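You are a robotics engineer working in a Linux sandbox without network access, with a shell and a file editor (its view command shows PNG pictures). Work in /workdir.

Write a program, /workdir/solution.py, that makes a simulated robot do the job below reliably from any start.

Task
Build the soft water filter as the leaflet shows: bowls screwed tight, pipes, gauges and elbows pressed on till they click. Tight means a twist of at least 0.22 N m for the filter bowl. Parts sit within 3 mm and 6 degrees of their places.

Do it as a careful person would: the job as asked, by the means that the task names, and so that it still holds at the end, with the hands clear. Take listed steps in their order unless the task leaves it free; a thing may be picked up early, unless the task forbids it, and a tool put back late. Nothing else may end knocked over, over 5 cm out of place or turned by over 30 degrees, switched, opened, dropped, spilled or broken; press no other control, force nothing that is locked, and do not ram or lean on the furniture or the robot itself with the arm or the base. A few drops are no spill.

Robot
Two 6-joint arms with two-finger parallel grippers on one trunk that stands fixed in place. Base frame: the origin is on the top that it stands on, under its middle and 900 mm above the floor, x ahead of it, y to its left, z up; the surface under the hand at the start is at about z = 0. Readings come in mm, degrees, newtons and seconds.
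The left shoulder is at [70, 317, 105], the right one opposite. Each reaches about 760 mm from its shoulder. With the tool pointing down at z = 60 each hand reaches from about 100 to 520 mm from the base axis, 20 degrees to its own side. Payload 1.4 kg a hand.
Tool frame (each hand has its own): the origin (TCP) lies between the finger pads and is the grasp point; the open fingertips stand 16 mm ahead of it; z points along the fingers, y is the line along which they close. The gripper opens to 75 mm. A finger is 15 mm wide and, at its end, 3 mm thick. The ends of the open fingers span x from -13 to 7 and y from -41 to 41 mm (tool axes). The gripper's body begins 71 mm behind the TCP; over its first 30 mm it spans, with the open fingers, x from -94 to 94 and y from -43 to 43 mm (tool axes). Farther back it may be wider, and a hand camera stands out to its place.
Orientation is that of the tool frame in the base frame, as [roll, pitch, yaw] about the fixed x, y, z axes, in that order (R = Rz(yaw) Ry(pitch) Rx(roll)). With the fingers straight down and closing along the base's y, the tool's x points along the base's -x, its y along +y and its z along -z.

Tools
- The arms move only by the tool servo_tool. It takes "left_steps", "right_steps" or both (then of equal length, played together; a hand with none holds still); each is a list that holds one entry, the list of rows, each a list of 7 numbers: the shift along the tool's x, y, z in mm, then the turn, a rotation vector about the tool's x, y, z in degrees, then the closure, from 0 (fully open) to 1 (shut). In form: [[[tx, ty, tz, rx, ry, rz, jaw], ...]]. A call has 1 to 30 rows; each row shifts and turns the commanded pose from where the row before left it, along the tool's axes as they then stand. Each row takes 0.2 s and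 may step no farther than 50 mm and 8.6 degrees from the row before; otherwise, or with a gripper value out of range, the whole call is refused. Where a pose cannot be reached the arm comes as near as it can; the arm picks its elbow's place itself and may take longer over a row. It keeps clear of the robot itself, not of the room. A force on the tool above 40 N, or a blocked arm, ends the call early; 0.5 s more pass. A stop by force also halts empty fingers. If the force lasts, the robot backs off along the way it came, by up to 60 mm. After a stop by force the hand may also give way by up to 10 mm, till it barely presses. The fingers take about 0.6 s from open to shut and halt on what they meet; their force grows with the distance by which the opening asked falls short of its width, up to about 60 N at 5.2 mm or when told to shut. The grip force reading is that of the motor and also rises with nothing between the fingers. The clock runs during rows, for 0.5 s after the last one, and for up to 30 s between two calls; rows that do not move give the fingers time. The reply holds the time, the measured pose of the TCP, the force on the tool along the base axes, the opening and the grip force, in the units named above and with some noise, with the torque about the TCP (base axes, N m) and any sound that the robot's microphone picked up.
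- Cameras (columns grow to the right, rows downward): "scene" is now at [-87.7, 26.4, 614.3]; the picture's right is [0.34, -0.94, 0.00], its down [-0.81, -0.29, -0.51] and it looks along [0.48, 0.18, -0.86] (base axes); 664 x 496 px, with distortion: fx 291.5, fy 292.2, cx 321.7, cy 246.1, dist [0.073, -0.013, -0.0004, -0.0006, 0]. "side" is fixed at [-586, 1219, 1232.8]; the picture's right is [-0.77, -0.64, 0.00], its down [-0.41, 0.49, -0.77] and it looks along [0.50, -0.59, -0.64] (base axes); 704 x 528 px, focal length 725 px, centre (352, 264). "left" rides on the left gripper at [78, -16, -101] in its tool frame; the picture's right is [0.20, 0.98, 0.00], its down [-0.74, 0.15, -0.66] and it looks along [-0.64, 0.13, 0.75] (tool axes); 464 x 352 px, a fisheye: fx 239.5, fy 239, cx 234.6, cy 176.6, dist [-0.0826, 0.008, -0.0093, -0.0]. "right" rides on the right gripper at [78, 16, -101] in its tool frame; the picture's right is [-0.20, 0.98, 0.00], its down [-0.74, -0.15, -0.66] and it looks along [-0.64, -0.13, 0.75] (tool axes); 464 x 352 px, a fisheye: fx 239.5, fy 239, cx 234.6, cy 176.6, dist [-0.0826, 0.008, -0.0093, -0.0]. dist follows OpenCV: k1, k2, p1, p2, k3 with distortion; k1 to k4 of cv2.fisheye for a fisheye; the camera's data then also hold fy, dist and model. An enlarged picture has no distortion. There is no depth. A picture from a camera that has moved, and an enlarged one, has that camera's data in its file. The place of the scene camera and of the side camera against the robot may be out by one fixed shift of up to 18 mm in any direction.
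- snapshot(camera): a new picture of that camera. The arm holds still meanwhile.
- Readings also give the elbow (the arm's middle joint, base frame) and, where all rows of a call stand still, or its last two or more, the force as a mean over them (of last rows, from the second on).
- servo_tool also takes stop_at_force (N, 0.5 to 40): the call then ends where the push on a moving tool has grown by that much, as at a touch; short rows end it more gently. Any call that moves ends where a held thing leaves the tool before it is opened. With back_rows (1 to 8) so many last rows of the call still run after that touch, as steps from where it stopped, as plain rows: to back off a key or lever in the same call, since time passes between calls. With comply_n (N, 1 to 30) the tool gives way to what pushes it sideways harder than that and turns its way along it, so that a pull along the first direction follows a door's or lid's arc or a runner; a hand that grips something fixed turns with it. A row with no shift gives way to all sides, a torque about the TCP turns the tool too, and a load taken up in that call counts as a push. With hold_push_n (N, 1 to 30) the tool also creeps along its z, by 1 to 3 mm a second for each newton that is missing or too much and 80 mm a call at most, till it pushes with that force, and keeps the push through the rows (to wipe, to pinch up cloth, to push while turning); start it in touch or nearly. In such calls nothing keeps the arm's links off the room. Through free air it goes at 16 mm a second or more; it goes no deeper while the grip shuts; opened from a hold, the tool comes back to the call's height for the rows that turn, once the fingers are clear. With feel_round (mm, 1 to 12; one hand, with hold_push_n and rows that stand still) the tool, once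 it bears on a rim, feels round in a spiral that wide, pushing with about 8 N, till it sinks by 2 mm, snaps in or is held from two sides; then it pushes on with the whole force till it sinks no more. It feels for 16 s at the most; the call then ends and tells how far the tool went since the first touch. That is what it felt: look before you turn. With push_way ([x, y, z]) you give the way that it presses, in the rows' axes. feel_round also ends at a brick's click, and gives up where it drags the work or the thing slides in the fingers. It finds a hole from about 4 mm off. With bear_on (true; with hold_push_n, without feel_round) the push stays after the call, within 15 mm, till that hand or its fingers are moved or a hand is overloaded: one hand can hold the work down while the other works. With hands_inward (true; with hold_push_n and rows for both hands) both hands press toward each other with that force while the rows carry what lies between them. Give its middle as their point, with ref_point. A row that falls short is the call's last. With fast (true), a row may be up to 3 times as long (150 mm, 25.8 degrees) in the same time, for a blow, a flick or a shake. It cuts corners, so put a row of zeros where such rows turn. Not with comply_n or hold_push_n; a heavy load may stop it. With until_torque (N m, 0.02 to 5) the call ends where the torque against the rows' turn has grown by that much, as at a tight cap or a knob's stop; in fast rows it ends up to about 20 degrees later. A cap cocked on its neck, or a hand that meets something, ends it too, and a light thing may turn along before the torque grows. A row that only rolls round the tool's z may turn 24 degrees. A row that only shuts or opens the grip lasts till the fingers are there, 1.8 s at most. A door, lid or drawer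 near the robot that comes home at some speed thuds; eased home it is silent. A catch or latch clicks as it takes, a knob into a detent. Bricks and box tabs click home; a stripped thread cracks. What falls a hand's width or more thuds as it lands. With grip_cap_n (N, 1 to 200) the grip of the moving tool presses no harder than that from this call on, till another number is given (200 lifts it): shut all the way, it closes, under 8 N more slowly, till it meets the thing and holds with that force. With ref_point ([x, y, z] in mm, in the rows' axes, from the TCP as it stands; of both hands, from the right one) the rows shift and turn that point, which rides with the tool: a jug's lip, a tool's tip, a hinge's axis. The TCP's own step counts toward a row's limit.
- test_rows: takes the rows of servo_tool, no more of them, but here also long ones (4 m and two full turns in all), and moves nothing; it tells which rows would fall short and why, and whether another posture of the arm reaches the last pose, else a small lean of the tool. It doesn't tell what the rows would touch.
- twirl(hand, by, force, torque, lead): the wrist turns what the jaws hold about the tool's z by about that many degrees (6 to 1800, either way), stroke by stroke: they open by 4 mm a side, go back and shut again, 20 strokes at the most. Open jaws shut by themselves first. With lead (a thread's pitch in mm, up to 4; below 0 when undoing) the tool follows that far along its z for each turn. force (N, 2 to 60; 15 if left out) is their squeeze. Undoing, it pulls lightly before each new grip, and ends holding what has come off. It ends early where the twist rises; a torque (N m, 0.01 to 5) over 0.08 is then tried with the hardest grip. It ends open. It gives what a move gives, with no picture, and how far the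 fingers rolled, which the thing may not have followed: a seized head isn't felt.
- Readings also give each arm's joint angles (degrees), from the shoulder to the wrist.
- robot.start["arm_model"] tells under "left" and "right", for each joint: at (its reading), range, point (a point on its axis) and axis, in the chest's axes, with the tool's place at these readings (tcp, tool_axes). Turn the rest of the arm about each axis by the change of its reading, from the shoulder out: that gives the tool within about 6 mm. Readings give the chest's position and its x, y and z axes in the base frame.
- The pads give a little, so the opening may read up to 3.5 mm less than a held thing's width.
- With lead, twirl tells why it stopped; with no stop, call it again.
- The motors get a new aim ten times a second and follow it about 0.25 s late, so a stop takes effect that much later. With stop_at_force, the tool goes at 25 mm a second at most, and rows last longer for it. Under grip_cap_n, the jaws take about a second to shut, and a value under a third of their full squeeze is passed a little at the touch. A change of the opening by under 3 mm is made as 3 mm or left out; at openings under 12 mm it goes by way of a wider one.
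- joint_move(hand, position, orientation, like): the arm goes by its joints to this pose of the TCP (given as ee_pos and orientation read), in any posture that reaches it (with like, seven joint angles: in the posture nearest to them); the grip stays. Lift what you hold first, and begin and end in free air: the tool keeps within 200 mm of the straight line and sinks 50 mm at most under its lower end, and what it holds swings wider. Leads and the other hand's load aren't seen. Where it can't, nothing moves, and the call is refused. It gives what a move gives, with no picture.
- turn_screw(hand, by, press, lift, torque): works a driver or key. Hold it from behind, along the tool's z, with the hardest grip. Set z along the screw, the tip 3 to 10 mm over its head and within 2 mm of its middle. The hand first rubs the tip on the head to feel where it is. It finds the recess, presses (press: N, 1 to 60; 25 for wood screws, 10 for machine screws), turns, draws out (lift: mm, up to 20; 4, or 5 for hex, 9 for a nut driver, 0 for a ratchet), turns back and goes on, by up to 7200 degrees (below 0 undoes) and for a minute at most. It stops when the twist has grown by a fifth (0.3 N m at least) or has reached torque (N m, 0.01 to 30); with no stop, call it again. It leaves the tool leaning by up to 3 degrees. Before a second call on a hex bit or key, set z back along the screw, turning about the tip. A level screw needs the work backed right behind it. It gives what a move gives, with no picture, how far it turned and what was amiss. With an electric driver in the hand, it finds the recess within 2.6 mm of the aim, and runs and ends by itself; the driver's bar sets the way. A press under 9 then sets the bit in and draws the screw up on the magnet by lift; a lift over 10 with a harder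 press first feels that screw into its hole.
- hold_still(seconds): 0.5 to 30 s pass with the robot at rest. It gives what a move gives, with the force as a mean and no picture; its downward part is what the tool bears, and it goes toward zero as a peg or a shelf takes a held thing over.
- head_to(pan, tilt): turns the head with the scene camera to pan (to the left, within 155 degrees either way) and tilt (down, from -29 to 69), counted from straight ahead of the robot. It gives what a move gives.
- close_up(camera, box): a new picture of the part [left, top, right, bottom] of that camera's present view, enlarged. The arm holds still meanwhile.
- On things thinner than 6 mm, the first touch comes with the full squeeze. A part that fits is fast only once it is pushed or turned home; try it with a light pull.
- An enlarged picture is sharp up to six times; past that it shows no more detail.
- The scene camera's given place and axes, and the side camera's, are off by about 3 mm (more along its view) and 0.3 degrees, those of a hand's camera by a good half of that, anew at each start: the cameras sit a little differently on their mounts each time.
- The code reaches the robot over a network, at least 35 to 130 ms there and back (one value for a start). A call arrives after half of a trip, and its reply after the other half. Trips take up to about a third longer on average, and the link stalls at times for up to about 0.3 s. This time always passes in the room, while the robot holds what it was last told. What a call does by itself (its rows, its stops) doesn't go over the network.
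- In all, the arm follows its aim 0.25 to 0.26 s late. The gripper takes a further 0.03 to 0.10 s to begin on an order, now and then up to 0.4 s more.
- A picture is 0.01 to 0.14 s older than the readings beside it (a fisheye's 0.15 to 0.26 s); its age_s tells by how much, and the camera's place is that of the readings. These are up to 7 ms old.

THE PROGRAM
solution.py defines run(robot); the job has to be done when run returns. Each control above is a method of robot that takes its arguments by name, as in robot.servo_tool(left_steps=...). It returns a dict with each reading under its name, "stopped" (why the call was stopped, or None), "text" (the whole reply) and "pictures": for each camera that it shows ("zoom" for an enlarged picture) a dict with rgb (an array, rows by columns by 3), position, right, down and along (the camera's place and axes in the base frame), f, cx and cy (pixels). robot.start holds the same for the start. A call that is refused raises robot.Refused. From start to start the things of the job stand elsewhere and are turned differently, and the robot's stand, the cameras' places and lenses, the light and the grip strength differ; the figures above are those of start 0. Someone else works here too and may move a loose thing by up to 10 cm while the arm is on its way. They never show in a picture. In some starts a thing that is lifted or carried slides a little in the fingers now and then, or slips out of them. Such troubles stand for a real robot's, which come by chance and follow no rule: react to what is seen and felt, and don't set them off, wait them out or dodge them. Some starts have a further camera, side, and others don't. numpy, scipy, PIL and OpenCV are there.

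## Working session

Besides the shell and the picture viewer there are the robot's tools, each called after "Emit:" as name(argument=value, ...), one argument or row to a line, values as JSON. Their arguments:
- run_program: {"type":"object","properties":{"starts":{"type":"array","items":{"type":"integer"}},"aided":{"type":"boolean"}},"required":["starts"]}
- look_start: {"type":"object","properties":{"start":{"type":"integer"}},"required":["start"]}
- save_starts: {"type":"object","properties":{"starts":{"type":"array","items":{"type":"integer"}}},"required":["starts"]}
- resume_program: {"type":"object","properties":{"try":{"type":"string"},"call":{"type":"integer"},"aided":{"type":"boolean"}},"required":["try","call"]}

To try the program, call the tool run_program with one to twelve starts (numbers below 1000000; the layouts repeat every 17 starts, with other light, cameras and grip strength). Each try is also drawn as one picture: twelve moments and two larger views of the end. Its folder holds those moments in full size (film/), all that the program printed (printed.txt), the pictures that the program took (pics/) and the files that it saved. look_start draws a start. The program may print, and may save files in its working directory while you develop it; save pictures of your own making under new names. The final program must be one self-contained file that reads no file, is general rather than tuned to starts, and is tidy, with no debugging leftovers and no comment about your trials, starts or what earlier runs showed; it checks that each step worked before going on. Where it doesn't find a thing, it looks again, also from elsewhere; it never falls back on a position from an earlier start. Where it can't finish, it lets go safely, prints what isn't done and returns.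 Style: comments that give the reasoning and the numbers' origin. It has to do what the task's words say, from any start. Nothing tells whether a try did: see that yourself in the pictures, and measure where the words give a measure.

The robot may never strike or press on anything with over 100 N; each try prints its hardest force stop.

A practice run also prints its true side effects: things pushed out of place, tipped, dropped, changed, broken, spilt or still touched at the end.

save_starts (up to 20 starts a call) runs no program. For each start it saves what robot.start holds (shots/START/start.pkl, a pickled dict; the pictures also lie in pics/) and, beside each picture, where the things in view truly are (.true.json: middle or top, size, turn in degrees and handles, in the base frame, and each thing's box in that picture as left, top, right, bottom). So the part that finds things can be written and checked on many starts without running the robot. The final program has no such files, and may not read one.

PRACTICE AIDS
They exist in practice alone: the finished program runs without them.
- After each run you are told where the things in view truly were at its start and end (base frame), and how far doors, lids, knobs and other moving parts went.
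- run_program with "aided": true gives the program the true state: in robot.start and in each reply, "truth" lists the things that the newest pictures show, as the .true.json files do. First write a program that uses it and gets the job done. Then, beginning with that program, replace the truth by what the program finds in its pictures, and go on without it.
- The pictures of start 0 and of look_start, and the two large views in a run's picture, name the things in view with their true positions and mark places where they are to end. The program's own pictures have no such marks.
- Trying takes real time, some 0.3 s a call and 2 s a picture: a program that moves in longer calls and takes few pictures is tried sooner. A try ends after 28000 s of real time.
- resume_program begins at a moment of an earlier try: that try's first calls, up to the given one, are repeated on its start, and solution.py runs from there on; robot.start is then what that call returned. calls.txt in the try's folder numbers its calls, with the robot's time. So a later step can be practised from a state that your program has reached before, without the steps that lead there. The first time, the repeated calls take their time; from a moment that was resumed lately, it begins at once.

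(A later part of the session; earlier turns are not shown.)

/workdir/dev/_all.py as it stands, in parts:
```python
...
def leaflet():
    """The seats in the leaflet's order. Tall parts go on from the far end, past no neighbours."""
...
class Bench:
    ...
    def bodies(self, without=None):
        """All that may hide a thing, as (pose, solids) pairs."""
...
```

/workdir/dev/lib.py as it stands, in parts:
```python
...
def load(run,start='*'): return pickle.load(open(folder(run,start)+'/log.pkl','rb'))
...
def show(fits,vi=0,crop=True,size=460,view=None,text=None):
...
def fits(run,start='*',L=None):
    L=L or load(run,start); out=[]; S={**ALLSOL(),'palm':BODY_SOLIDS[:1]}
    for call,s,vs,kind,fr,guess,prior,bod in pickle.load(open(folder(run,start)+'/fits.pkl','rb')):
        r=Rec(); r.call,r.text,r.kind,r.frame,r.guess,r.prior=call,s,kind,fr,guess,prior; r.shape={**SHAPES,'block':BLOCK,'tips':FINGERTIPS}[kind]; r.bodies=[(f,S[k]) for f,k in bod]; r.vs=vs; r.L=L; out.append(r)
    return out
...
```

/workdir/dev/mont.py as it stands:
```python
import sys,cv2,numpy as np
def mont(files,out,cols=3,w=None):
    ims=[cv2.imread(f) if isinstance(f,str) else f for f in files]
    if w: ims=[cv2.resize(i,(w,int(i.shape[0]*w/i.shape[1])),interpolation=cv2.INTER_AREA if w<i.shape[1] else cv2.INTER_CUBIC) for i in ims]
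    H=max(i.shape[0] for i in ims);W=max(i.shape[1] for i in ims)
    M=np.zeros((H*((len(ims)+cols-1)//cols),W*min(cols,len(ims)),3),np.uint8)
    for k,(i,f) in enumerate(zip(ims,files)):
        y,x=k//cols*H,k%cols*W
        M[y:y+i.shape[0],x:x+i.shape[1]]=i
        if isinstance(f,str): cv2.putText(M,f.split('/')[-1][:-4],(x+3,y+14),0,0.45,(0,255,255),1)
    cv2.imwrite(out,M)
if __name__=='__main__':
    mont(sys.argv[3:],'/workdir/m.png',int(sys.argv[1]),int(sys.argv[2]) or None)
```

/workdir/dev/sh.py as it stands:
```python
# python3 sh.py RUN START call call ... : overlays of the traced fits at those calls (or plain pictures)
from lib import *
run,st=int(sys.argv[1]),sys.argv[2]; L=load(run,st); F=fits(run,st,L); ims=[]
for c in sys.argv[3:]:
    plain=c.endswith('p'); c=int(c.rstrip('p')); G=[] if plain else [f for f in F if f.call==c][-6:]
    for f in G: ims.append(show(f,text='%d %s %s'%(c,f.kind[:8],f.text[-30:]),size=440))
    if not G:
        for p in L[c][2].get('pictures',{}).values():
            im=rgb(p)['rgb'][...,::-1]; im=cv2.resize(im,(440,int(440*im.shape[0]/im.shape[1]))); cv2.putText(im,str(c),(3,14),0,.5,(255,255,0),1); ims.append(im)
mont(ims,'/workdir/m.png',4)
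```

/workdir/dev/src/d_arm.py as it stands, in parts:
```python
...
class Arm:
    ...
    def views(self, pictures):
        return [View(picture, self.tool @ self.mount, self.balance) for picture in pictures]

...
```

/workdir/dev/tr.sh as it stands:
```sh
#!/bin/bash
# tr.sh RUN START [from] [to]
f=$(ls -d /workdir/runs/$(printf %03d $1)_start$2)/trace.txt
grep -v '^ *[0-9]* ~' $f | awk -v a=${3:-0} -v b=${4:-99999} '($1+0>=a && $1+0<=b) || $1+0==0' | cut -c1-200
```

```bash
cd /workdir/dev; ./tr.sh 16 3 50 | grep -v ' block \(left\|right\)\|checkp' | cut -c1-150 | head -130
```

```text
  50    found bowl [439.3 577.9   7.9] 0.66
  50  SEAT sediment sealing ring left [ 337.5 -148.5   14.5] pitch 22 yaw -30.0 30.1 cost 1.4 2.7
  55    inspect ring [-2.9 -1.9  4.  -0.8 -0.4 -0. ] [ 334.6 -150.3   18.4] s0.95 c0.95 v0.91 q0.91 n111
  61    inspect ring [-0.3 -0.3  0.6 -0.   0.1 -0. ] [ 335.6 -149.    15.1] s0.97 c0.85 v0.85 q0.87 n106
  65    gripped 4.6 18.6
  66    held ring [ 0.  -0.3  1.3 -0.9  0.   0.5] [  2.1 -26.2  14.4] s1.00 c0.90 v0.76 q0.93 n97
  70    held ring [ 0.4  0.2 -0.5 -0.2 -0.3  0.2] [  1.8 -26.3  15. ] s1.00 c0.98 v0.77 q0.99 n98
  70    offset [ 1.6 -1.5 21. ]
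  74    held ring [ 0.1  0.1 -0.1  0.  -0.1  0. ] [  1.7 -26.3  15.2] s1.00 c0.93 v0.77 q0.95 n98
  74    offset [0.  0.5 9.2]
  76    lowered [ 0.   0.7 12.6]
  80    verify [3.3 1.9 6.5] 5.7 0.07 s0.56 c0.33 v0.43 q0.26 n31
  80  SEAT carbon sealing ring right [ 337.2 -233.2   14.5] pitch 30 yaw 15.0 60.1 cost 1.4 2.8
  85    inspect ring [-1.4  1.8 -1.8 -0.5  0.5 -0. ] [ 335.8 -231.4   12.7] s0.95 c0.99 v0.96 q0.95 n117
  87    inspect ring [ 0.7  0.1 -0.3 -0.1 -0.1  0. ] [ 337.9 -231.6   14.1] s0.95 c0.89 v0.90 q0.87 n109
  91    gripped 3.2 18.1
  92    held ring [ 0.2 -0.3  1.4  1.8 -0.4 -0.8] [ 3.6 26.2 15.3] s0.99 c0.88 v0.79 q0.91 n100
  96    held ring [ 0.3  0.7 -0.5  0.4  0.4 -0.4] [ 3.2 26.4 16. ] s1.00 c0.95 v0.79 q0.97 n101
  96    offset [ 2.5 -3.4 14.3]
 103    held ring [-0.   0.5  0.8  1.4  2.  -1.5] [ 2.4 26.5 15.5] s0.99 c0.92 v0.79 q0.94 n100
 103    offset [-0.2 -2.  10.2]
 108    held ring [-0.  -0.1  0.  -0.1 -0.1  0.1] [ 2.5 26.4 15.5] s0.99 c0.94 v0.79 q0.95 n100
 108    offset [ 0.2 -1.2  8.9]
 118    lowered [-0.9  0.  11.7]
 122    verify [ 0.8 -0.1 -0.3] 0.85 -0.00 s0.96 c0.90 v0.40 q0.71 n49
 122  SEAT resin sealing ring right [ 437.2 -232.9   14.5] pitch 30 yaw 15.0 -269.9 cost 1.6 3.1
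 126    inspect ring [ 0.  -1.3 -0.5 -0.3 -0.  -0. ] [ 437.2 -234.2   14. ] s0.96 c0.94 v0.92 q0.92 n113
 128    inspect ring [ 0.1 -0.3  0.  -0.1  0.1 -0. ] [ 437.6 -234.3   14.3] s0.98 c0.84 v0.87 q0.87 n109
 131    gripped 3.7 11.3
 132    held ring [ 0.4  0.8  1.7 -3.3 -0.4  1.9] [  1.9 -26.3  13.9] s0.99 c0.83 v0.68 q0.87 n86
 136    held ring [-0.1 -0.2 -0.1 -0.  -0.1  0. ] [  2.1 -26.3  13.9] s0.97 c0.99 v0.68 q0.96 n84
 136    offset [ 1.6 -3.  22.4]
 141    held ring [-0.1 -0.3  0.2  0.   0.2 -0.2] [  2.2 -26.1  13.6] s0.98 c0.98 v0.68 q0.96 n85
 141    offset [ 0.7 -0.8 10.3]
 148    held ring [-0.  -0.1 -0.  -0.1  0.2 -0.1] [  2.3 -26.1  13.6] s0.98 c0.95 v0.68 q0.94 n85
 148    offset [ 0.8 -1.3  9.2]
 156    lowered [-0.2 -0.6 13.6]
 160    verify [-0.8  0.6 -0.2] 0.76 -0.00 s0.96 c0.91 v0.44 q0.79 n54
 160  SEAT resin cartridge left [346.5 403.3   7.4] pitch 15 yaw 14.9 -29.9 cost 0.00 0.00
 166    inspect resin cartridge [ 0.4 -0.2  0.6  0.2 -0.8  0. ] [346.9 403.1   8. ] s0.94 c0.97 v1.00 q0.92 n90
 168    inspect resin cartridge [-2.   0.8  0.2 -0.5  1.   0. ] [344.9 403.8   8. ] s0.93 c0.99 v1.00 q0.92 n89
 170    gripped 35.9 58.0
 171    held resin cartridge [-0.1  0.2 -0.3 -0.2  0.3 -0.1] [16.6 -0.  62.5] s0.97 c0.89 v0.72 q0.90 n67
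 175    held resin cartridge [ 0.  -0.  -0.1  0.   0.1  0. ] [16.6 -0.  62.7] s0.97 c0.82 v0.72 q0.85 n67
 175    offset [ 0.3  1.3 34.8]
 182    held resin cartridge [-0.   0.  -0.1  0.1  0.2  0. ] [16.6 -0.  62.8] s0.96 c0.83 v0.72 q0.84 n66
 182    offset [ 0.2 -0.2 23.9]
 183    pressed 0 [-0.8 -0.2 -0. ] [1.4, -1.1, 1.8] 0 35.9
 185       block moved [ 0.1  0.  -0.3 -0.3  0.1 -0.1] s0.94 c0.95 v0.44 q0.80 n204
 185       rel [-0.5  0.2 -0.   0.3  0.3] slid [ 0.  -0.  -0.  -0.   0.1  0. ] s0.97 c0.82 v0.40 q0.67 n37
 186    pressed 3 [-0.5  0.8 -0.5] [0.2, -0.8, 3.7] 0 35.9
 188       block moved [ 0.3  1.  -0.7 -0.3  0.1 -0.1] s0.92 c0.95 v0.44 q0.77 n198
 188       rel [-0.6  0.1 -0.2  0.2  0. ] slid [-0.  -0.  -0.  -0.   0.1  0. ] s1.00 c0.84 v0.40 q0.71 n38
 193    verify [-0.7  0.4 -0.2] 0.02 -29.9 s0.86 c0.98 v0.68 q0.85 n56
 193  SEAT carbon cartridge left [344.7 571.6   7.5] pitch 8 yaw 0.00 -29.9 cost 0.33 0.00
 197    inspect carbon cartridge [-0.1  2.9  0.6  0.6 -0.5  0. ] [344.5 574.6   8.1] s0.97 c0.95 v1.00 q0.94 n93
 199    inspect carbon cartridge [-0.6  0.7  0.   0.1  0.1  0. ] [343.7 574.4   7.4] s0.98 c0.91 v1.00 q0.92 n94
 201    gripped 37.0 58.0
 202    held carbon cartridge [ 0.4 -0.2  0.4 -0.  -0.1  0.1] [ 9.3  0.4 62. ] s0.94 c0.89 v0.75 q0.87 n68
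 206    held carbon cartridge [ 0.  -0.  -0.2  0.1  0.1 -0. ] [ 9.2  0.4 62.1] s0.90 c0.96 v0.76 q0.88 n66
 206    offset [ 0.4 -0.3 33.9]
 213    held carbon cartridge [-0.1 -0.   0.1 -0.1 -0.   0. ] [ 9.3  0.4 62. ] s0.92 c0.97 v0.76 q0.90 n67
 213    offset [ 0.1 -0.3 23.4]
 214    pressed 0 [ 0.7 -0.5  0.1] [1.3, -0.4, 0.5] 0 37.0
 216       block moved [-0.1  0.1 -0.2 -0.2 -0.1  0. ] s0.96 c0.94 v0.61 q0.92 n322
 216       rel [ 0.1 -0.7 -0.  -0.2  0.3] slid [-0.6 -0.2  0.1 -0.2  0.3 -0. ] s0.84 c0.91 v0.46 q0.72 n37
 217    pressed 3 [ 0.5 -0.2 -0.2] [1.8, -0.9, 3.7] 0 37.0
 219       block moved [-0.3  0.4 -0.5 -0.1 -0.   0. ] s0.95 c0.94 v0.62 q0.91 n324
 219       rel [-0.5 -0.9  0.4 -0.6  0.1] slid [-1.1 -0.4  0.5 -0.7  0.3 -0. ] s0.80 c0.91 v0.46 q0.68 n35
 224    verify [ 0.4 -0.5 -0.2] 0.03 -30.0 s0.89 c0.98 v0.68 q0.88 n58
 224  SEAT sediment cartridge left [345.2 487.    7.8] pitch 15 yaw 30.0 0.15 cost 0.00 0.00
 228    inspect sediment cartridge [-0.8  1.2  0.1  0.2  0.   0. ] [344.4 488.2   7.9] s0.97 c1.00 v1.00 q0.97 n93
 230    inspect sediment cartridge [-0.3  0.2 -0.2 -0.   0.1  0. ] [344.2 488.1   7.6] s0.95 c0.93 v1.00 q0.90 n91
 232    gripped 36.6 58.0
 233    held sediment cartridge [ 0.1  0.1 -0.2  0.   0.2 -0. ] [16.   0.2 63.1] s0.97 c0.78 v0.71 q0.82 n66
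 237    held sediment cartridge [ 0.  -0.  -0.1 -0.1  0.   0. ] [16.   0.2 63.2] s1.00 c0.79 v0.71 q0.85 n68
 237    offset [-0.2  0.6 35.6]
 244    held sediment cartridge [ 0.  -0.   0.  -0.  -0.1  0. ] [15.9  0.2 63.2] s0.99 c0.87 v0.71 q0.90 n67
 244    offset [-0.4  0.2 24.4]
 245    pressed 0 [-0.3 -0.5  0. ] [0.3, 0.5, 2.5] 0 36.6
 247       block moved [-0.3 -0.5 -0.7  0.1  0.3 -0. ] s0.93 c0.94 v0.40 q0.71 n184
 247       rel [ 0.1 -0.1  0.3  0.  -0.2] slid [0.2 0.  0.  0.  0.  0. ] s1.00 c0.70 v0.39 q0.61 n37
 248    pressed 3 [-0.2  0.7 -0.4] [-0.4, -0.4, 1.0] 0 36.6
 250       block moved [-0.   0.6 -0.8  0.1  0.3  0.2] s0.94 c0.94 v0.41 q0.73 n189
 250       rel [ 0.2 -0.   0.3  0.  -0.2] slid [ 0.2  0.  -0.   0.   0.  -0. ] s1.00 c0.85 v0.39 q0.69 n37
 255    verify [-0.  -0.2  0.4] 0.29 0.03 s0.97 c1.00 v0.68 q0.97 n63
 255  SEAT resin bowl left [439.7 486.8   8. ] pitch 22 yaw 90.0 -29.9 cost 0.49 0.15
 259    inspect bowl [ 0.4  1.9 -0.1  0.3  0.1  0. ] [440.2 488.6   7.8] s0.77 c0.77 v0.86 q0.64 n96
 261    inspect bowl [-0.5  0.4  0.   0.2  0.1  0. ] [439.7 488.8   7.9] s0.85 c0.72 v0.82 q0.68 n102
 266    gripped 54.1 58.1
 267    held bowl [-0.4 -0.1  0.1  0.2  0.1 -0.1] [28.9  0.2 79.4] s0.61 c0.75 v0.86 q0.50 n76
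 272    held bowl [-0.8 -0.1  0.  -0.2  0.7  0.3] [29.6 -0.3 79.1] s0.87 c0.83 v0.85 q0.77 n108
 272    offset [-2.6  1.  78.5]
 279    held bowl [ 0.   0.1  0.   0.1  0.  -0. ] [29.5 -0.2 79.1] s0.85 c0.83 v0.85 q0.74 n105
 279    offset [ 0.3 -1.9 70.2]
 286    held bowl [ 0. -0.  0. -0.  0.  0.] [29.5 -0.2 79.1] s0.85 c0.83 v0.85 q0.75 n105
 286    offset [-0.5  0.2 72. ]
 293    held bowl [-0.2 -0.   0.  -0.   0.1  0. ] [29.7 -0.3 79. ] s0.83 c0.72 v0.85 q0.67 n103
 299    pressed 0 [ 0.1 -0.2  8.1] [1.1, -1.2, 3.8] 0 54.1
 301       block moved [-0.7  0.3  0.2 -0.3 -0.3  0.1] s0.99 c0.93 v0.29 q0.54 n141
 301       rel [-0.2  0.   7.4  0.3  0.5] slid [-0.5  0.2 -0.1  0.2  0.4 -0. ] s0.86 c0.73 v0.85 q0.69 n107
 302    pressed 3 [-0.3 -0.3  7.4] [1.1, 0.3, 8.4] 0 54.1
 304       block moved [-1.   0.1 -0.6 -0.1 -0.2 -0.1] s1.00 c0.93 v0.29 q0.55 n142
 304       rel [-0.1 -0.   7.5  0.2  0.5] slid [-0.6  0.2 -0.1  0.2  0.5  0. ] s0.87 c0.73 v0.85 q0.70 n109
 309    verify [-0.   0.1  7.7] 0.38 -30.1 s0.79 c0.74 v1.00 q0.64 n116
 309  SEAT carbon bowl left [439.7 401.7   8.1] pitch 22 yaw -0.08 -29.9 cost 0.51 0.17
 313    inspect bowl [ 0.4  1.3 -0.4  0.1 -0.1  0. ] [440.1 403.    7.7] s0.81 c0.88 v1.00 q0.74 n118
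 315    inspect bowl [-0.   0.7  0.2  0.1 -0.1  0. ] [440.1 403.6   8.1] s0.87 c0.85 v1.00 q0.78 n127
 317    gripped 54.1 58.1
 318    held bowl [-0.2 -0.6 -0.5 -0.  -0.   0.1] [30.1 -0.  79. ] s0.82 c0.83 v0.85 q0.73 n102
 322    held bowl [ 0.   0.2 -0.   0.1 -0.1 -0.1] [30.1  0.1 79. ] s0.81 c0.85 v0.85 q0.72 n100
 322    offset [-3.   0.6 79.8]
 329    held bowl [ 0.1  0.  -0.   0.  -0.  -0. ] [30.1  0.2 79. ] s0.76 c0.84 v0.85 q0.67 n94
 329    offset [-2.2  0.5 70.4]
 336    held bowl [ 0.1  0.   0.1  0.  -0.1 -0. ] [30.   0.3 79. ] s0.83 c0.85 v0.85 q0.74 n103
 336    offset [-1.5  0.7 71.1]
 348    held bowl [ 0.6 -0.  -0.1 -0.  -0.4 -0. ] [29.5  0.6 79.3] s0.82 c0.76 v0.85 q0.69 n102
 354    pressed 0 [-0.   0.1  7.6] [0.8, -0.2, 4.3] 0 54.1
 356       block moved [-0.1  0.4 -0.7 -0.1 -0.   0.1] s0.99 c0.95 v0.49 q0.93 n240
 356       rel [ 0.1 -0.   7.9  0.3 -0.1] slid [ 0.1  0.1 -0.   0.1 -0.  -0. ] s0.84 c0.77 v0.85 q0.70 n104
 357    pressed 3 [-0.5 -0.3  7. ] [0.3, 0.8, 8.0] 0 54.1
 359       block moved [-0.6  0.1 -1.3  0.   0.  -0. ] s0.98 c0.95 v0.49 q0.93 n240
 359       rel [ 0.2 -0.   7.8  0.2 -0. ] slid [ 0.   0.1 -0.1  0.1  0.  -0. ] s0.84 c0.77 v0.85 q0.70 n104
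 364    verify [-0.  -0.2  7.6] 0.67 -30.2 s0.84 c0.77 v1.00 q0.70 n122
 364  SEAT sediment bowl left [439.3 577.9   7.9] pitch 30 yaw 30.1 0.15 cost 0.53 0.18
 368    inspect bowl [-0.6 -4.1  0.1 -0.2 -0.1 -0. ] [438.7 573.8   8. ] s0.85 c0.77 v1.00 q0.72 n125
 372    inspect bowl [ 0.7 -1.7  0.1 -0.2 -0.  -0. ] [439.4 572.6   8.1] s0.79 c0.72 v1.00 q0.63 n116
 377    gripped 54.1 58.0
 378    held bowl [-0.2  1.2 -0.1  1.2 -0.7 -0.5] [38.4  0.7 75.7] s0.83 c0.69 v0.86 q0.65 n105
 382    held bowl [ 0.1  0.  -0.1  0.  -0.1 -0. ] [38.3  0.7 75.8] s0.83 c0.79 v0.86 q0.71 n105
```

```bash
cd /workdir/dev && ./tr.sh 16 3 410 | grep 'SEAT\|pressed\|verify\|!\|gripped' | cut -c1-170; ./tr.sh 16 3 410 480 | grep 'rel\|moved'| cut -c1-150
```

```text
 414    pressed 0 [-0.9 -1.   8. ] [0.1, 0.7, 6.9] 0 54.1
 417    pressed 3 [-0.9 -0.2  7.4] [0.0, -0.9, 10.3] 0 54.1
 424    verify [-0.1 -0.8  7.6] 0.25 -1.0 s0.84 c0.77 v1.00 q0.71 n124
 424  SEAT first link pipe left [245.3 408.7   7.4] pitch 30 yaw 0.19 0.15 cost 0.12 1.4
 436    gripped 49.0 58.2
 461    pressed 0 [-0.  -0.2 12.5] [-5.1, 0.2, 15.0] 0 49.0
 464    pressed 4 [-1.1  0.1  9.9] [-4.6, 0.9, 16.6] 0 49.0
 467     ! servo_tool None ['heard: snap']
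 467    pressed 10 [-2.5  0.4 -1.4] [-1.6, 0.3, 13.8] 0 49.0
 470    pressed 16 [-4.4  1.  -2.9] [0.3, 0.5, 13.9] 0 49.0
 473    pressed 22 [-6.   1.8 -4.4] [0.7, -0.3, 17.3] 0 49.0
 476    pressed 28 [-8.3  2.7 -6.8] [1.8, -0.8, 20.8] 0 49.0
 483    verify [-1.7  0.1  0.3] 2.4 -0.10 s0.91 c0.99 v1.00 q0.90 n164
 483  SEAT second link pipe right [ 436.9 -142.6    7.6] pitch 30 yaw 0.20 0.15 cost 0.19 1.6
 493    gripped 49.0 57.9
 513    pressed 0 [-0.4  0.5  7.1] [-0.4, 2.8, 3.0] 0 49.0
 516    pressed 4 [-0.3 -0.1  5. ] [-3.3, -0.4, 6.6] 0 49.0
 519    pressed 10 [-0.7 -0.6  4. ] [-2.2, -0.2, 10.1] 0 49.0
 522    pressed 16 [-1.3 -0.7  1.4] [-4.5, -1.4, 16.4] 0 49.0
 525    pressed 22 [-1.5 -1.4 -0.8] [-3.4, 1.2, 20.7] 0 49.0
 528    pressed 28 [-2.6 -3.1 -5.6] [-4.8, -1.0, 24.8] 0 49.0
 535    verify [-1.8 -0.1  1.2] 2.9 1.2 s0.86 c0.99 v1.00 q0.85 n155
 535  SEAT inlet gauge left [245.3 486.7   7.3] pitch 38 yaw 45.0 -44.9 cost 0.00 0.24
 549    gripped 31.7 58.0
 559    pressed 0 [-0.1 -0.3  1.7] [-1.5, 0.7, 5.5] 0 31.7
 562    pressed 4 [-0.5  0.3  1. ] [-1.2, 1.1, 6.2] 0 31.7
 565    pressed 10 [-2.1  1.  -1.9] [-1.3, 1.9, 14.1] 0 31.7
 568    pressed 16 [-3.6  2.7 -2.6] [0.0, -0.8, 12.0] 0 31.7
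 571     ! servo_tool None ['heard: snap']
 571    pressed 22 [-5.3  2.5 -4.6] [-1.4, 1.1, 19.3] 0 31.7
 574    pressed 28 [-7.8  3.6 -7.1] [0.6, -1.7, 22.2] 0 31.7
 581    verify [-0.3  0.6  0.4] 0.07 -44.8 s0.95 c0.88 v1.00 q0.87 n148
 581  SEAT outlet gauge right [ 246.7 -153.     7.7] pitch 38 yaw 30.0 45.1 cost 0.00 0.05
 591    gripped 32.7 57.3
 613    pressed 0 [-0.1  0.7  1.3] [-0.9, 0.3, 2.8] 0 32.7
 616    pressed 4 [ 0.8 -0.3  1. ] [0.0, -0.1, 3.8] 0 32.7
 619    pressed 10 [-1.4 -0.3 -0.5] [-0.6, -1.2, 9.9] 0 32.7
 622     ! servo_tool None ['heard: snap']
 622    pressed 16 [-0.6 -3.9 -3. ] [-1.7, -3.6, 16.6] 0 32.7
 625    pressed 22 [-3.8 -5.8 -5.9] [-0.3, 0.3, 20.5] 0 32.7
 628    pressed 28 [ -2.4  -8.3 -10.6] [-0.2, 1.7, 24.1] 0 32.7
 635    verify [-0.5 -0.4  0.6] 0.08 44.8 s0.97 c0.88 v1.00 q0.89 n151
 635  SEAT inlet elbow left [243.3 563.    7.4] pitch 15 yaw 88.4 -269.9 cost 1.7 1.9
 648    gripped 16.8 58.1
 669    pressed 0 [ 0.4 -0.6  1.9] [-0.2, -0.3, 6.2] 0 16.8
 672    pressed 4 [ 0.3 -0.5  1.8] [0.2, -0.3, 7.6] 0 16.8
 675    pressed 10 [-0.1 -0.8  1. ] [-1.0, -0.1, 13.5] 0 16.8
 678     ! servo_tool None ['heard: snap']
 678    pressed 16 [-0.6 -0.8 -0.3] [0.6, -0.3, 18.2] 0 16.8
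 681    pressed 22 [-1.2 -0.3 -1. ] [0.8, -0.7, 21.6] 0 16.8
 684    pressed 28 [-3.8 -1.1 -3.6] [1.1, -1.9, 23.3] 0 16.8
 691    verify [ 0.2 -0.9  1.1] 0.31 -0.50 s1.00 c0.71 v0.78 q0.79 n98
 691  SEAT outlet elbow right [ 246.8 -223.1    7.4] pitch 15 yaw -268.3 -269.9 cost 0.44 1.4
 703    gripped 16.8 57.5
 712    pressed 0 [-0.3 -0.4  1.8] [0.5, 0.9, 3.9] 0 16.8
 715    pressed 4 [-0.4 -0.3  1.4] [0.7, 0.7, 6.8] 0 16.8
 718    pressed 10 [-0.6 -0.5  0.5] [-0.3, -0.6, 10.7] 0 16.8
 721    pressed 16 [-0.4 -0.9 -0.2] [-1.1, -1.8, 15.8] 0 16.8
 724     ! servo_tool None ['heard: snap']
 724    pressed 22 [-0.2 -2.1 -1.6] [-0.6, -0.2, 21.0] 0 16.8
 727    pressed 28 [-1.8 -3.1 -3.4] [-0.6, -2.0, 25.2] 0 16.8
 734    verify [ 0.1 -1.6  0.9] 1.1 -180.0 s0.98 c0.68 v1.00 q0.77 n120
 416       block moved [-0.1 -0.9 -0.6  0.2  0.3 -0.1] s1.00 c0.94 v0.22 q0.43 n108
 416       rel [-0.2 -0.4  8.1 -0.4 -0.4] slid [ 0.2 -0.1 -0.1 -0.2 -0.1  0. ] s0.86 c0.71 v0.80 q0.69 n102
 419       block moved [-0.3  0.2 -1.3  0.1  0.4 -0. ] s1.00 c0.93 v0.22 q0.42 n109
 419       rel [-0.2 -0.4  8.1 -0.4 -0.2] slid [-0.2 -0.1 -0.1 -0.2  0.3 -0. ] s0.86 c0.70 v0.80 q0.68 n101
 463       block moved [-0.7  0.4 -1.1 -0.   0.1  0.1] s0.98 c0.91 v0.67 q0.92 n303
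 463       rel [ 0.5 -0.5 13.1  0.  -0.5] slid [-0.1 -0.  -0.   0.1  0.4  0.1] s0.91 c0.95 v0.76 q0.88 n127
 466       block moved [-1.6  0.6 -3.6  0.1  0.7  0.1] s0.97 c0.89 v0.69 q0.90 n306
 466       rel [ 0.5 -0.4 12.9  0.  -0.8] slid [ 0.1  0.  -0.   0.1  0.3  0.2] s0.93 c0.96 v0.76 q0.90 n129
 469       block moved [-2.   0.3 -1.7  0.   0.3  0. ] s0.98 c0.88 v0.58 q0.90 n262
 469       rel [-1.6  0.   0.5  0.5 -0.2] slid [-1.1 -0.1  0.6  0.2 -0.4  0.4] s0.88 c0.99 v0.76 q0.87 n121
 472       block moved [-3.7  0.8 -3.3  0.2  0.9  0. ] s0.94 c0.85 v0.60 q0.84 n260
 472       rel [-1.6  0.1  0.5  0.5 -0.1] slid [-1.1 -0.1  0.5  0.3 -0.3 -0.1] s0.89 c0.99 v0.63 q0.88 n101
 475       block moved [-4.9  1.5 -4.6  0.4  1.2 -0. ] s0.92 c0.83 v0.62 q0.80 n261
 475       rel [-0.8  0.1  0.4  0.2 -0.9] slid [-0.3 -0.1  0.4  0.1 -1.2  0.2] s0.84 c0.98 v0.51 q0.83 n77
 478       block moved [-7.3  2.3 -6.9  0.6  1.6 -0. ] s0.91 c0.82 v0.63 q0.79 n261
 478       rel [-2.6 -0.3  1.   0.6 -1.4] slid [-2.  -0.5  1.   0.5 -1.7 -0. ] s0.74 c0.99 v0.48 q0.71 n65
```

View /workdir/runs/016_start3/film.png

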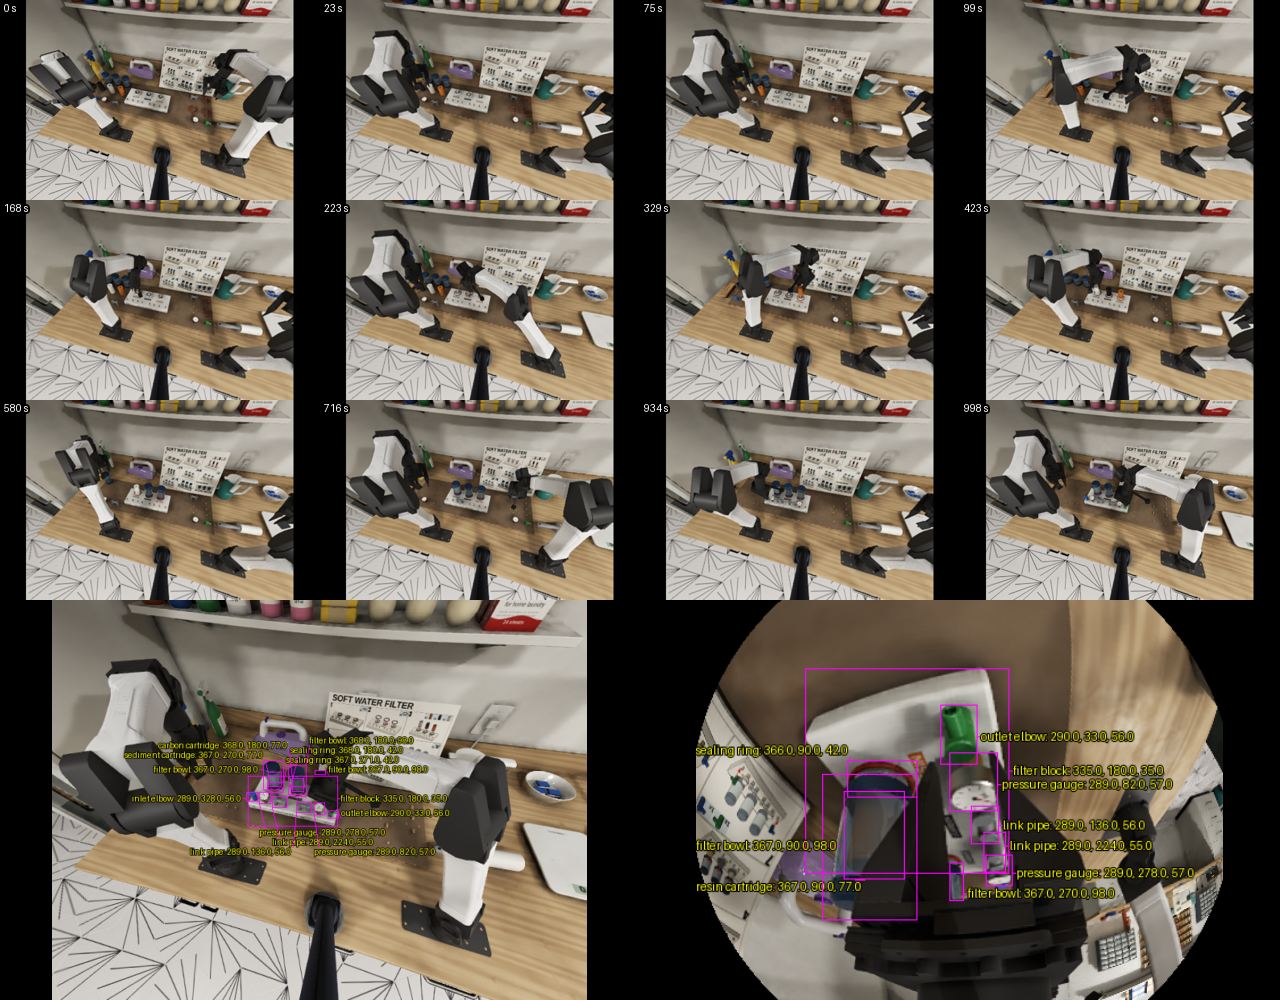

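```bash
cd /workdir/dev && ./tr.sh 16 3 440 461 | grep 'offset\|held\|block'| cut -c1-150; ./tr.sh 16 3 495 531 | grep 'rel\|offset\|held'| cut -c1-150; python3 sh.py 16 3 463 469 483 515 521 527 530 535
```

```text
 440    block left [-0.1 -0.6 -0.1  0.1 -0.  -0. ] s0.99 c0.91 v0.75 q0.92 n341
 441    held link pipe [-0.5 -0.1  0.2 -0.1 -1.4  0.1] [ 8.4 -0.  23.9] s0.93 c0.97 v0.76 q0.91 n128
 441    offset [-1.  -0.6 24.9]
 447    block left [-0.3  0.4  0.   0.1 -0.   0.1] s0.98 c0.91 v0.67 q0.92 n303
 448    held link pipe [ 0.3  0.2 -0.2  0.1  2.6  0. ] [ 8.3  0.1 24.2] s0.94 c0.98 v0.76 q0.93 n131
 448    offset [-1.  -0.6 14. ]
 454    block left [-0.1  0.2  0.   0.1  0.   0. ] s0.99 c0.91 v0.68 q0.93 n309
 455    held link pipe [ 0.1  0.   0.1 -0.  -1.6 -0.1] [ 8.2  0.1 24.2] s0.94 c0.98 v0.76 q0.93 n131
 455    offset [-1.  -1.  15.1]
 498    held link pipe [-0.1  0.1  0.1  0.  -1.4 -0.2] [11.7 -0.1 26. ] s0.96 c0.98 v0.80 q0.94 n139
 498    offset [ 1.  -1.6 29. ]
 504    held link pipe [ 0.1 -0.1  0.   0.1 -0.2  0.1] [11.7 -0.2 26. ] s0.96 c0.96 v0.80 q0.93 n140
 504    offset [-1.5  1.  16.5]
 511    held link pipe [ 0.5  0.   0.5 -0.  -6.4 -0.4] [11.  -0.1 25.9] s0.86 c0.95 v0.80 q0.83 n124
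 511    offset [-0.1 -0.8 14.5]
 515       rel [-0.3  0.5  7.3  0.3 -0.5] slid [-0.5  0.2  0.4 -0.  -0.2  0.1] s0.83 c0.96 v0.81 q0.81 n122
 518       rel [-0.6  0.1  6.1  0.3 -0.9] slid [-0.5  0.1  0.4 -0.1 -0.2  0.1] s0.82 c0.96 v0.81 q0.80 n121
 521       rel [-0.5  0.1  5.9  0.2 -0.9] slid [-0.5  0.1  0.4 -0.  -0.3  0. ] s0.80 c0.96 v0.81 q0.78 n118
 524       rel [-0.5 -0.   4.2 -0.3 -1.5] slid [-0.4  0.   0.4 -0.1 -0.4  0.2] s0.82 c0.96 v0.81 q0.80 n121
 527       rel [-0.5  0.1  3.1 -0.  -1.8] slid [-0.4  0.   0.4  0.2 -0.3  0.5] s0.83 c0.96 v0.81 q0.81 n122
 530       rel [ 0.1  0.3  2.3 -0.2 -2.1] slid [ 0.2  0.2  0.2  0.4 -0.5  0.5] s0.82 c0.91 v0.51 q0.77 n75
```

View /workdir/m.png

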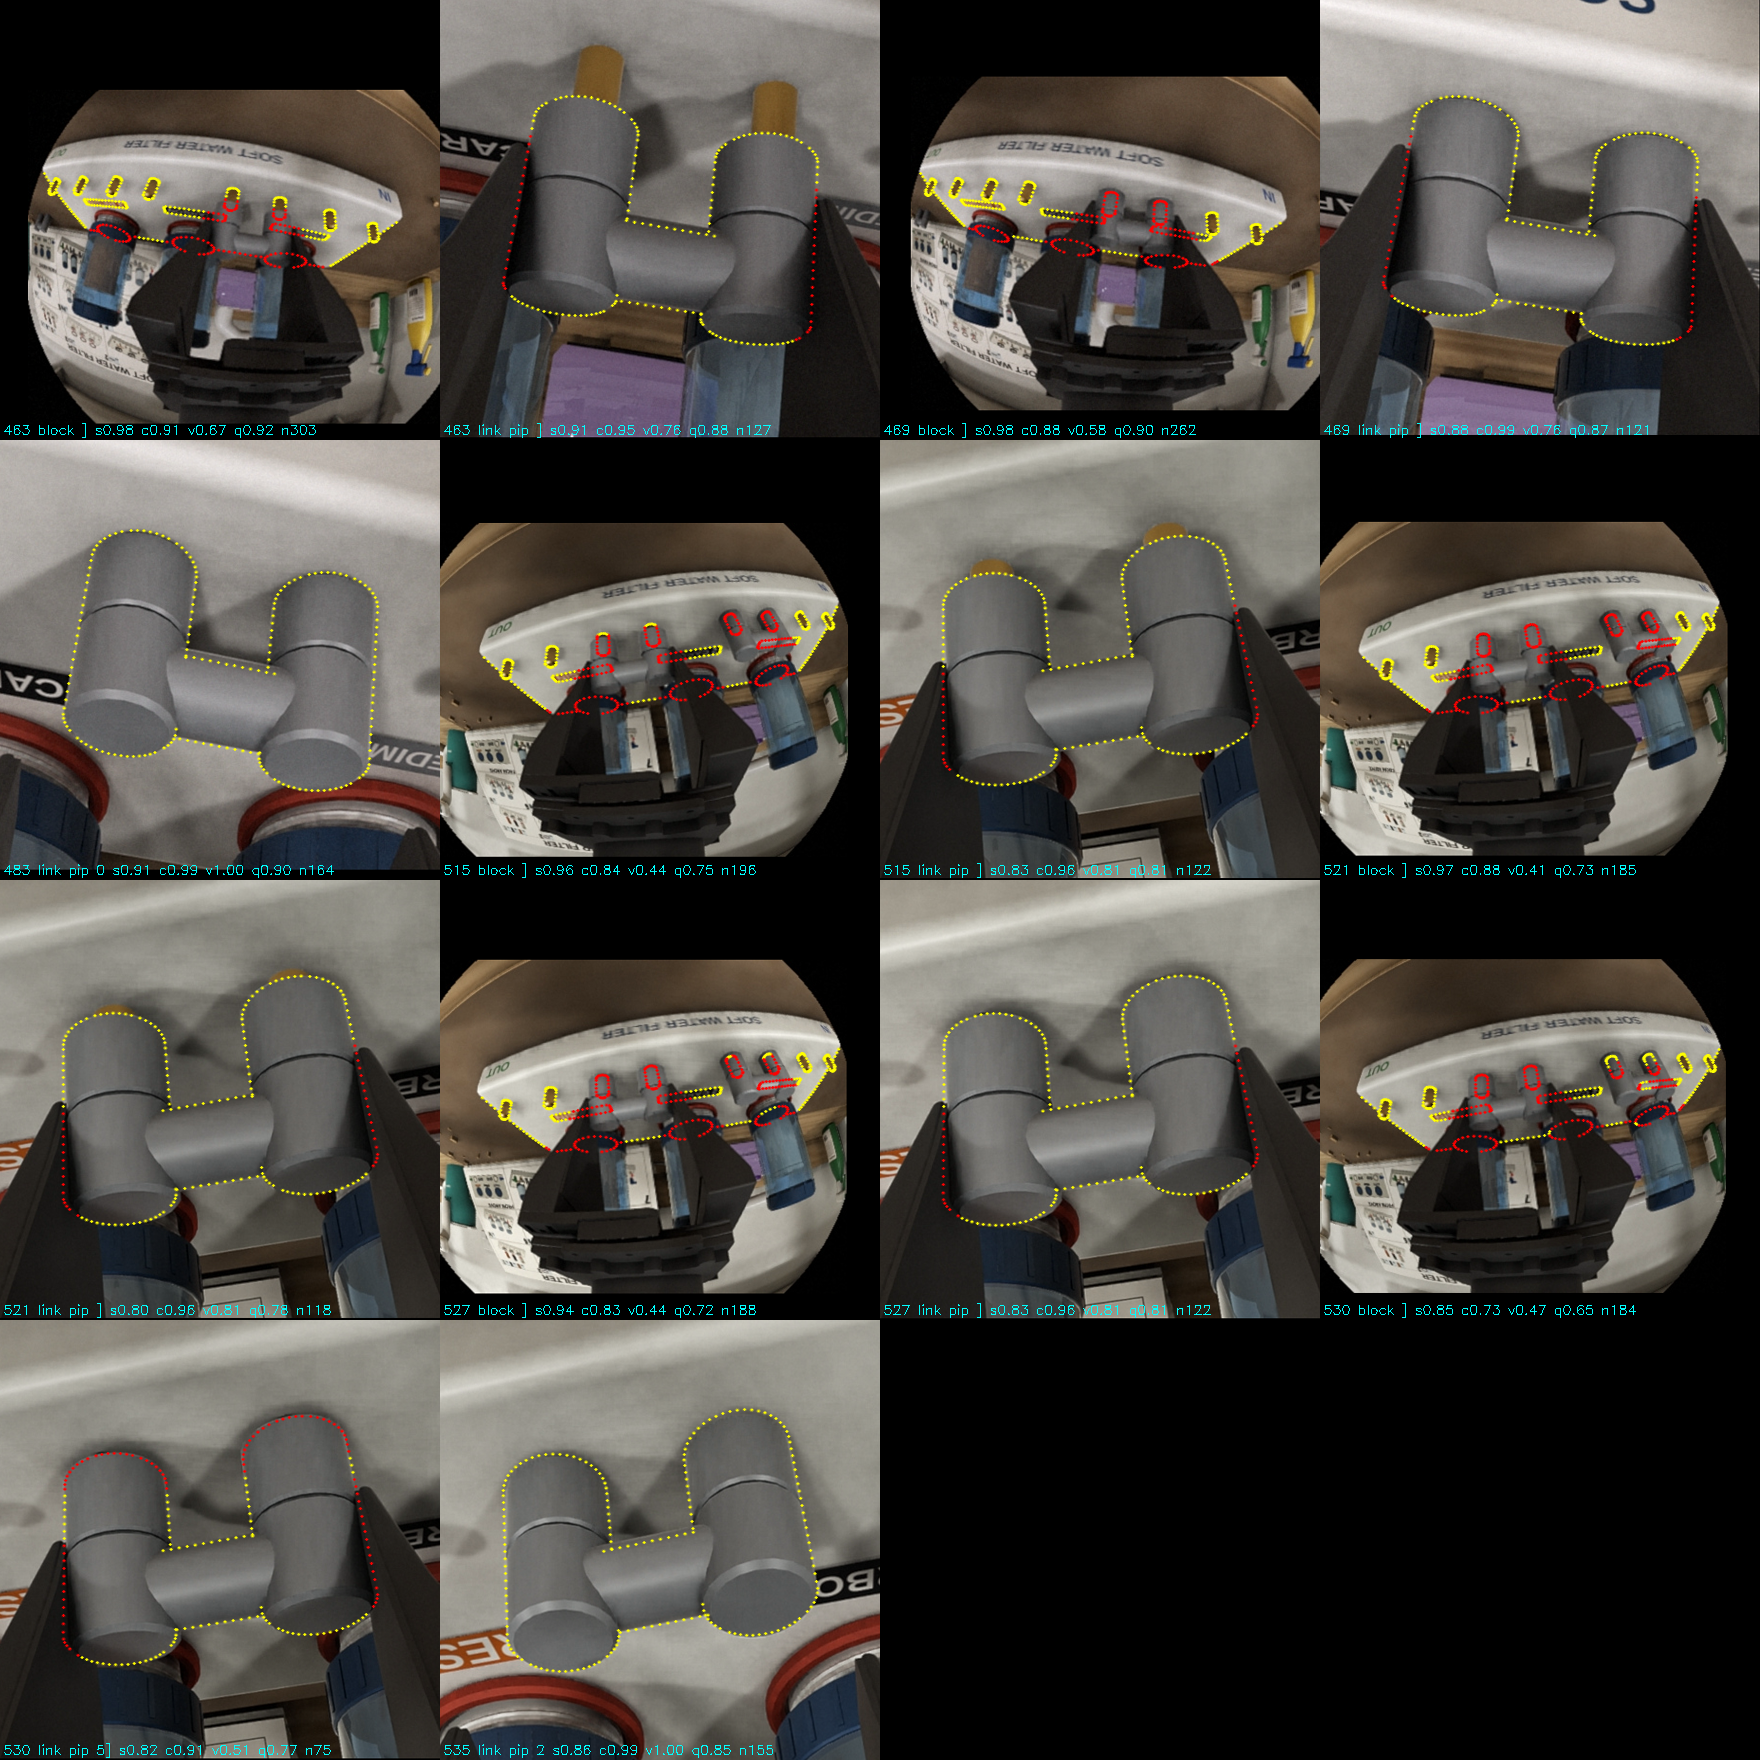

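```bash
cd /workdir/dev && cat > t18.py <<'E'
from lib import *
L=load(16,3); F=fits(16,3,L); ims=[]; S=leaflet()
for c,k in ((483,9),(581,11),(691,13),(734,14)):
    f=[f for f in F if f.call==c][0]; blk=f.bodies[0][0]; v=f.views[0]
    f.frame=blk@S[k].local; f.bodies=[]; ims.append(show(f,size=800,text=str(c)))
mont(ims,'/workdir/m.png',2)
E
python3 t18.py
```

```text
(no output)
```

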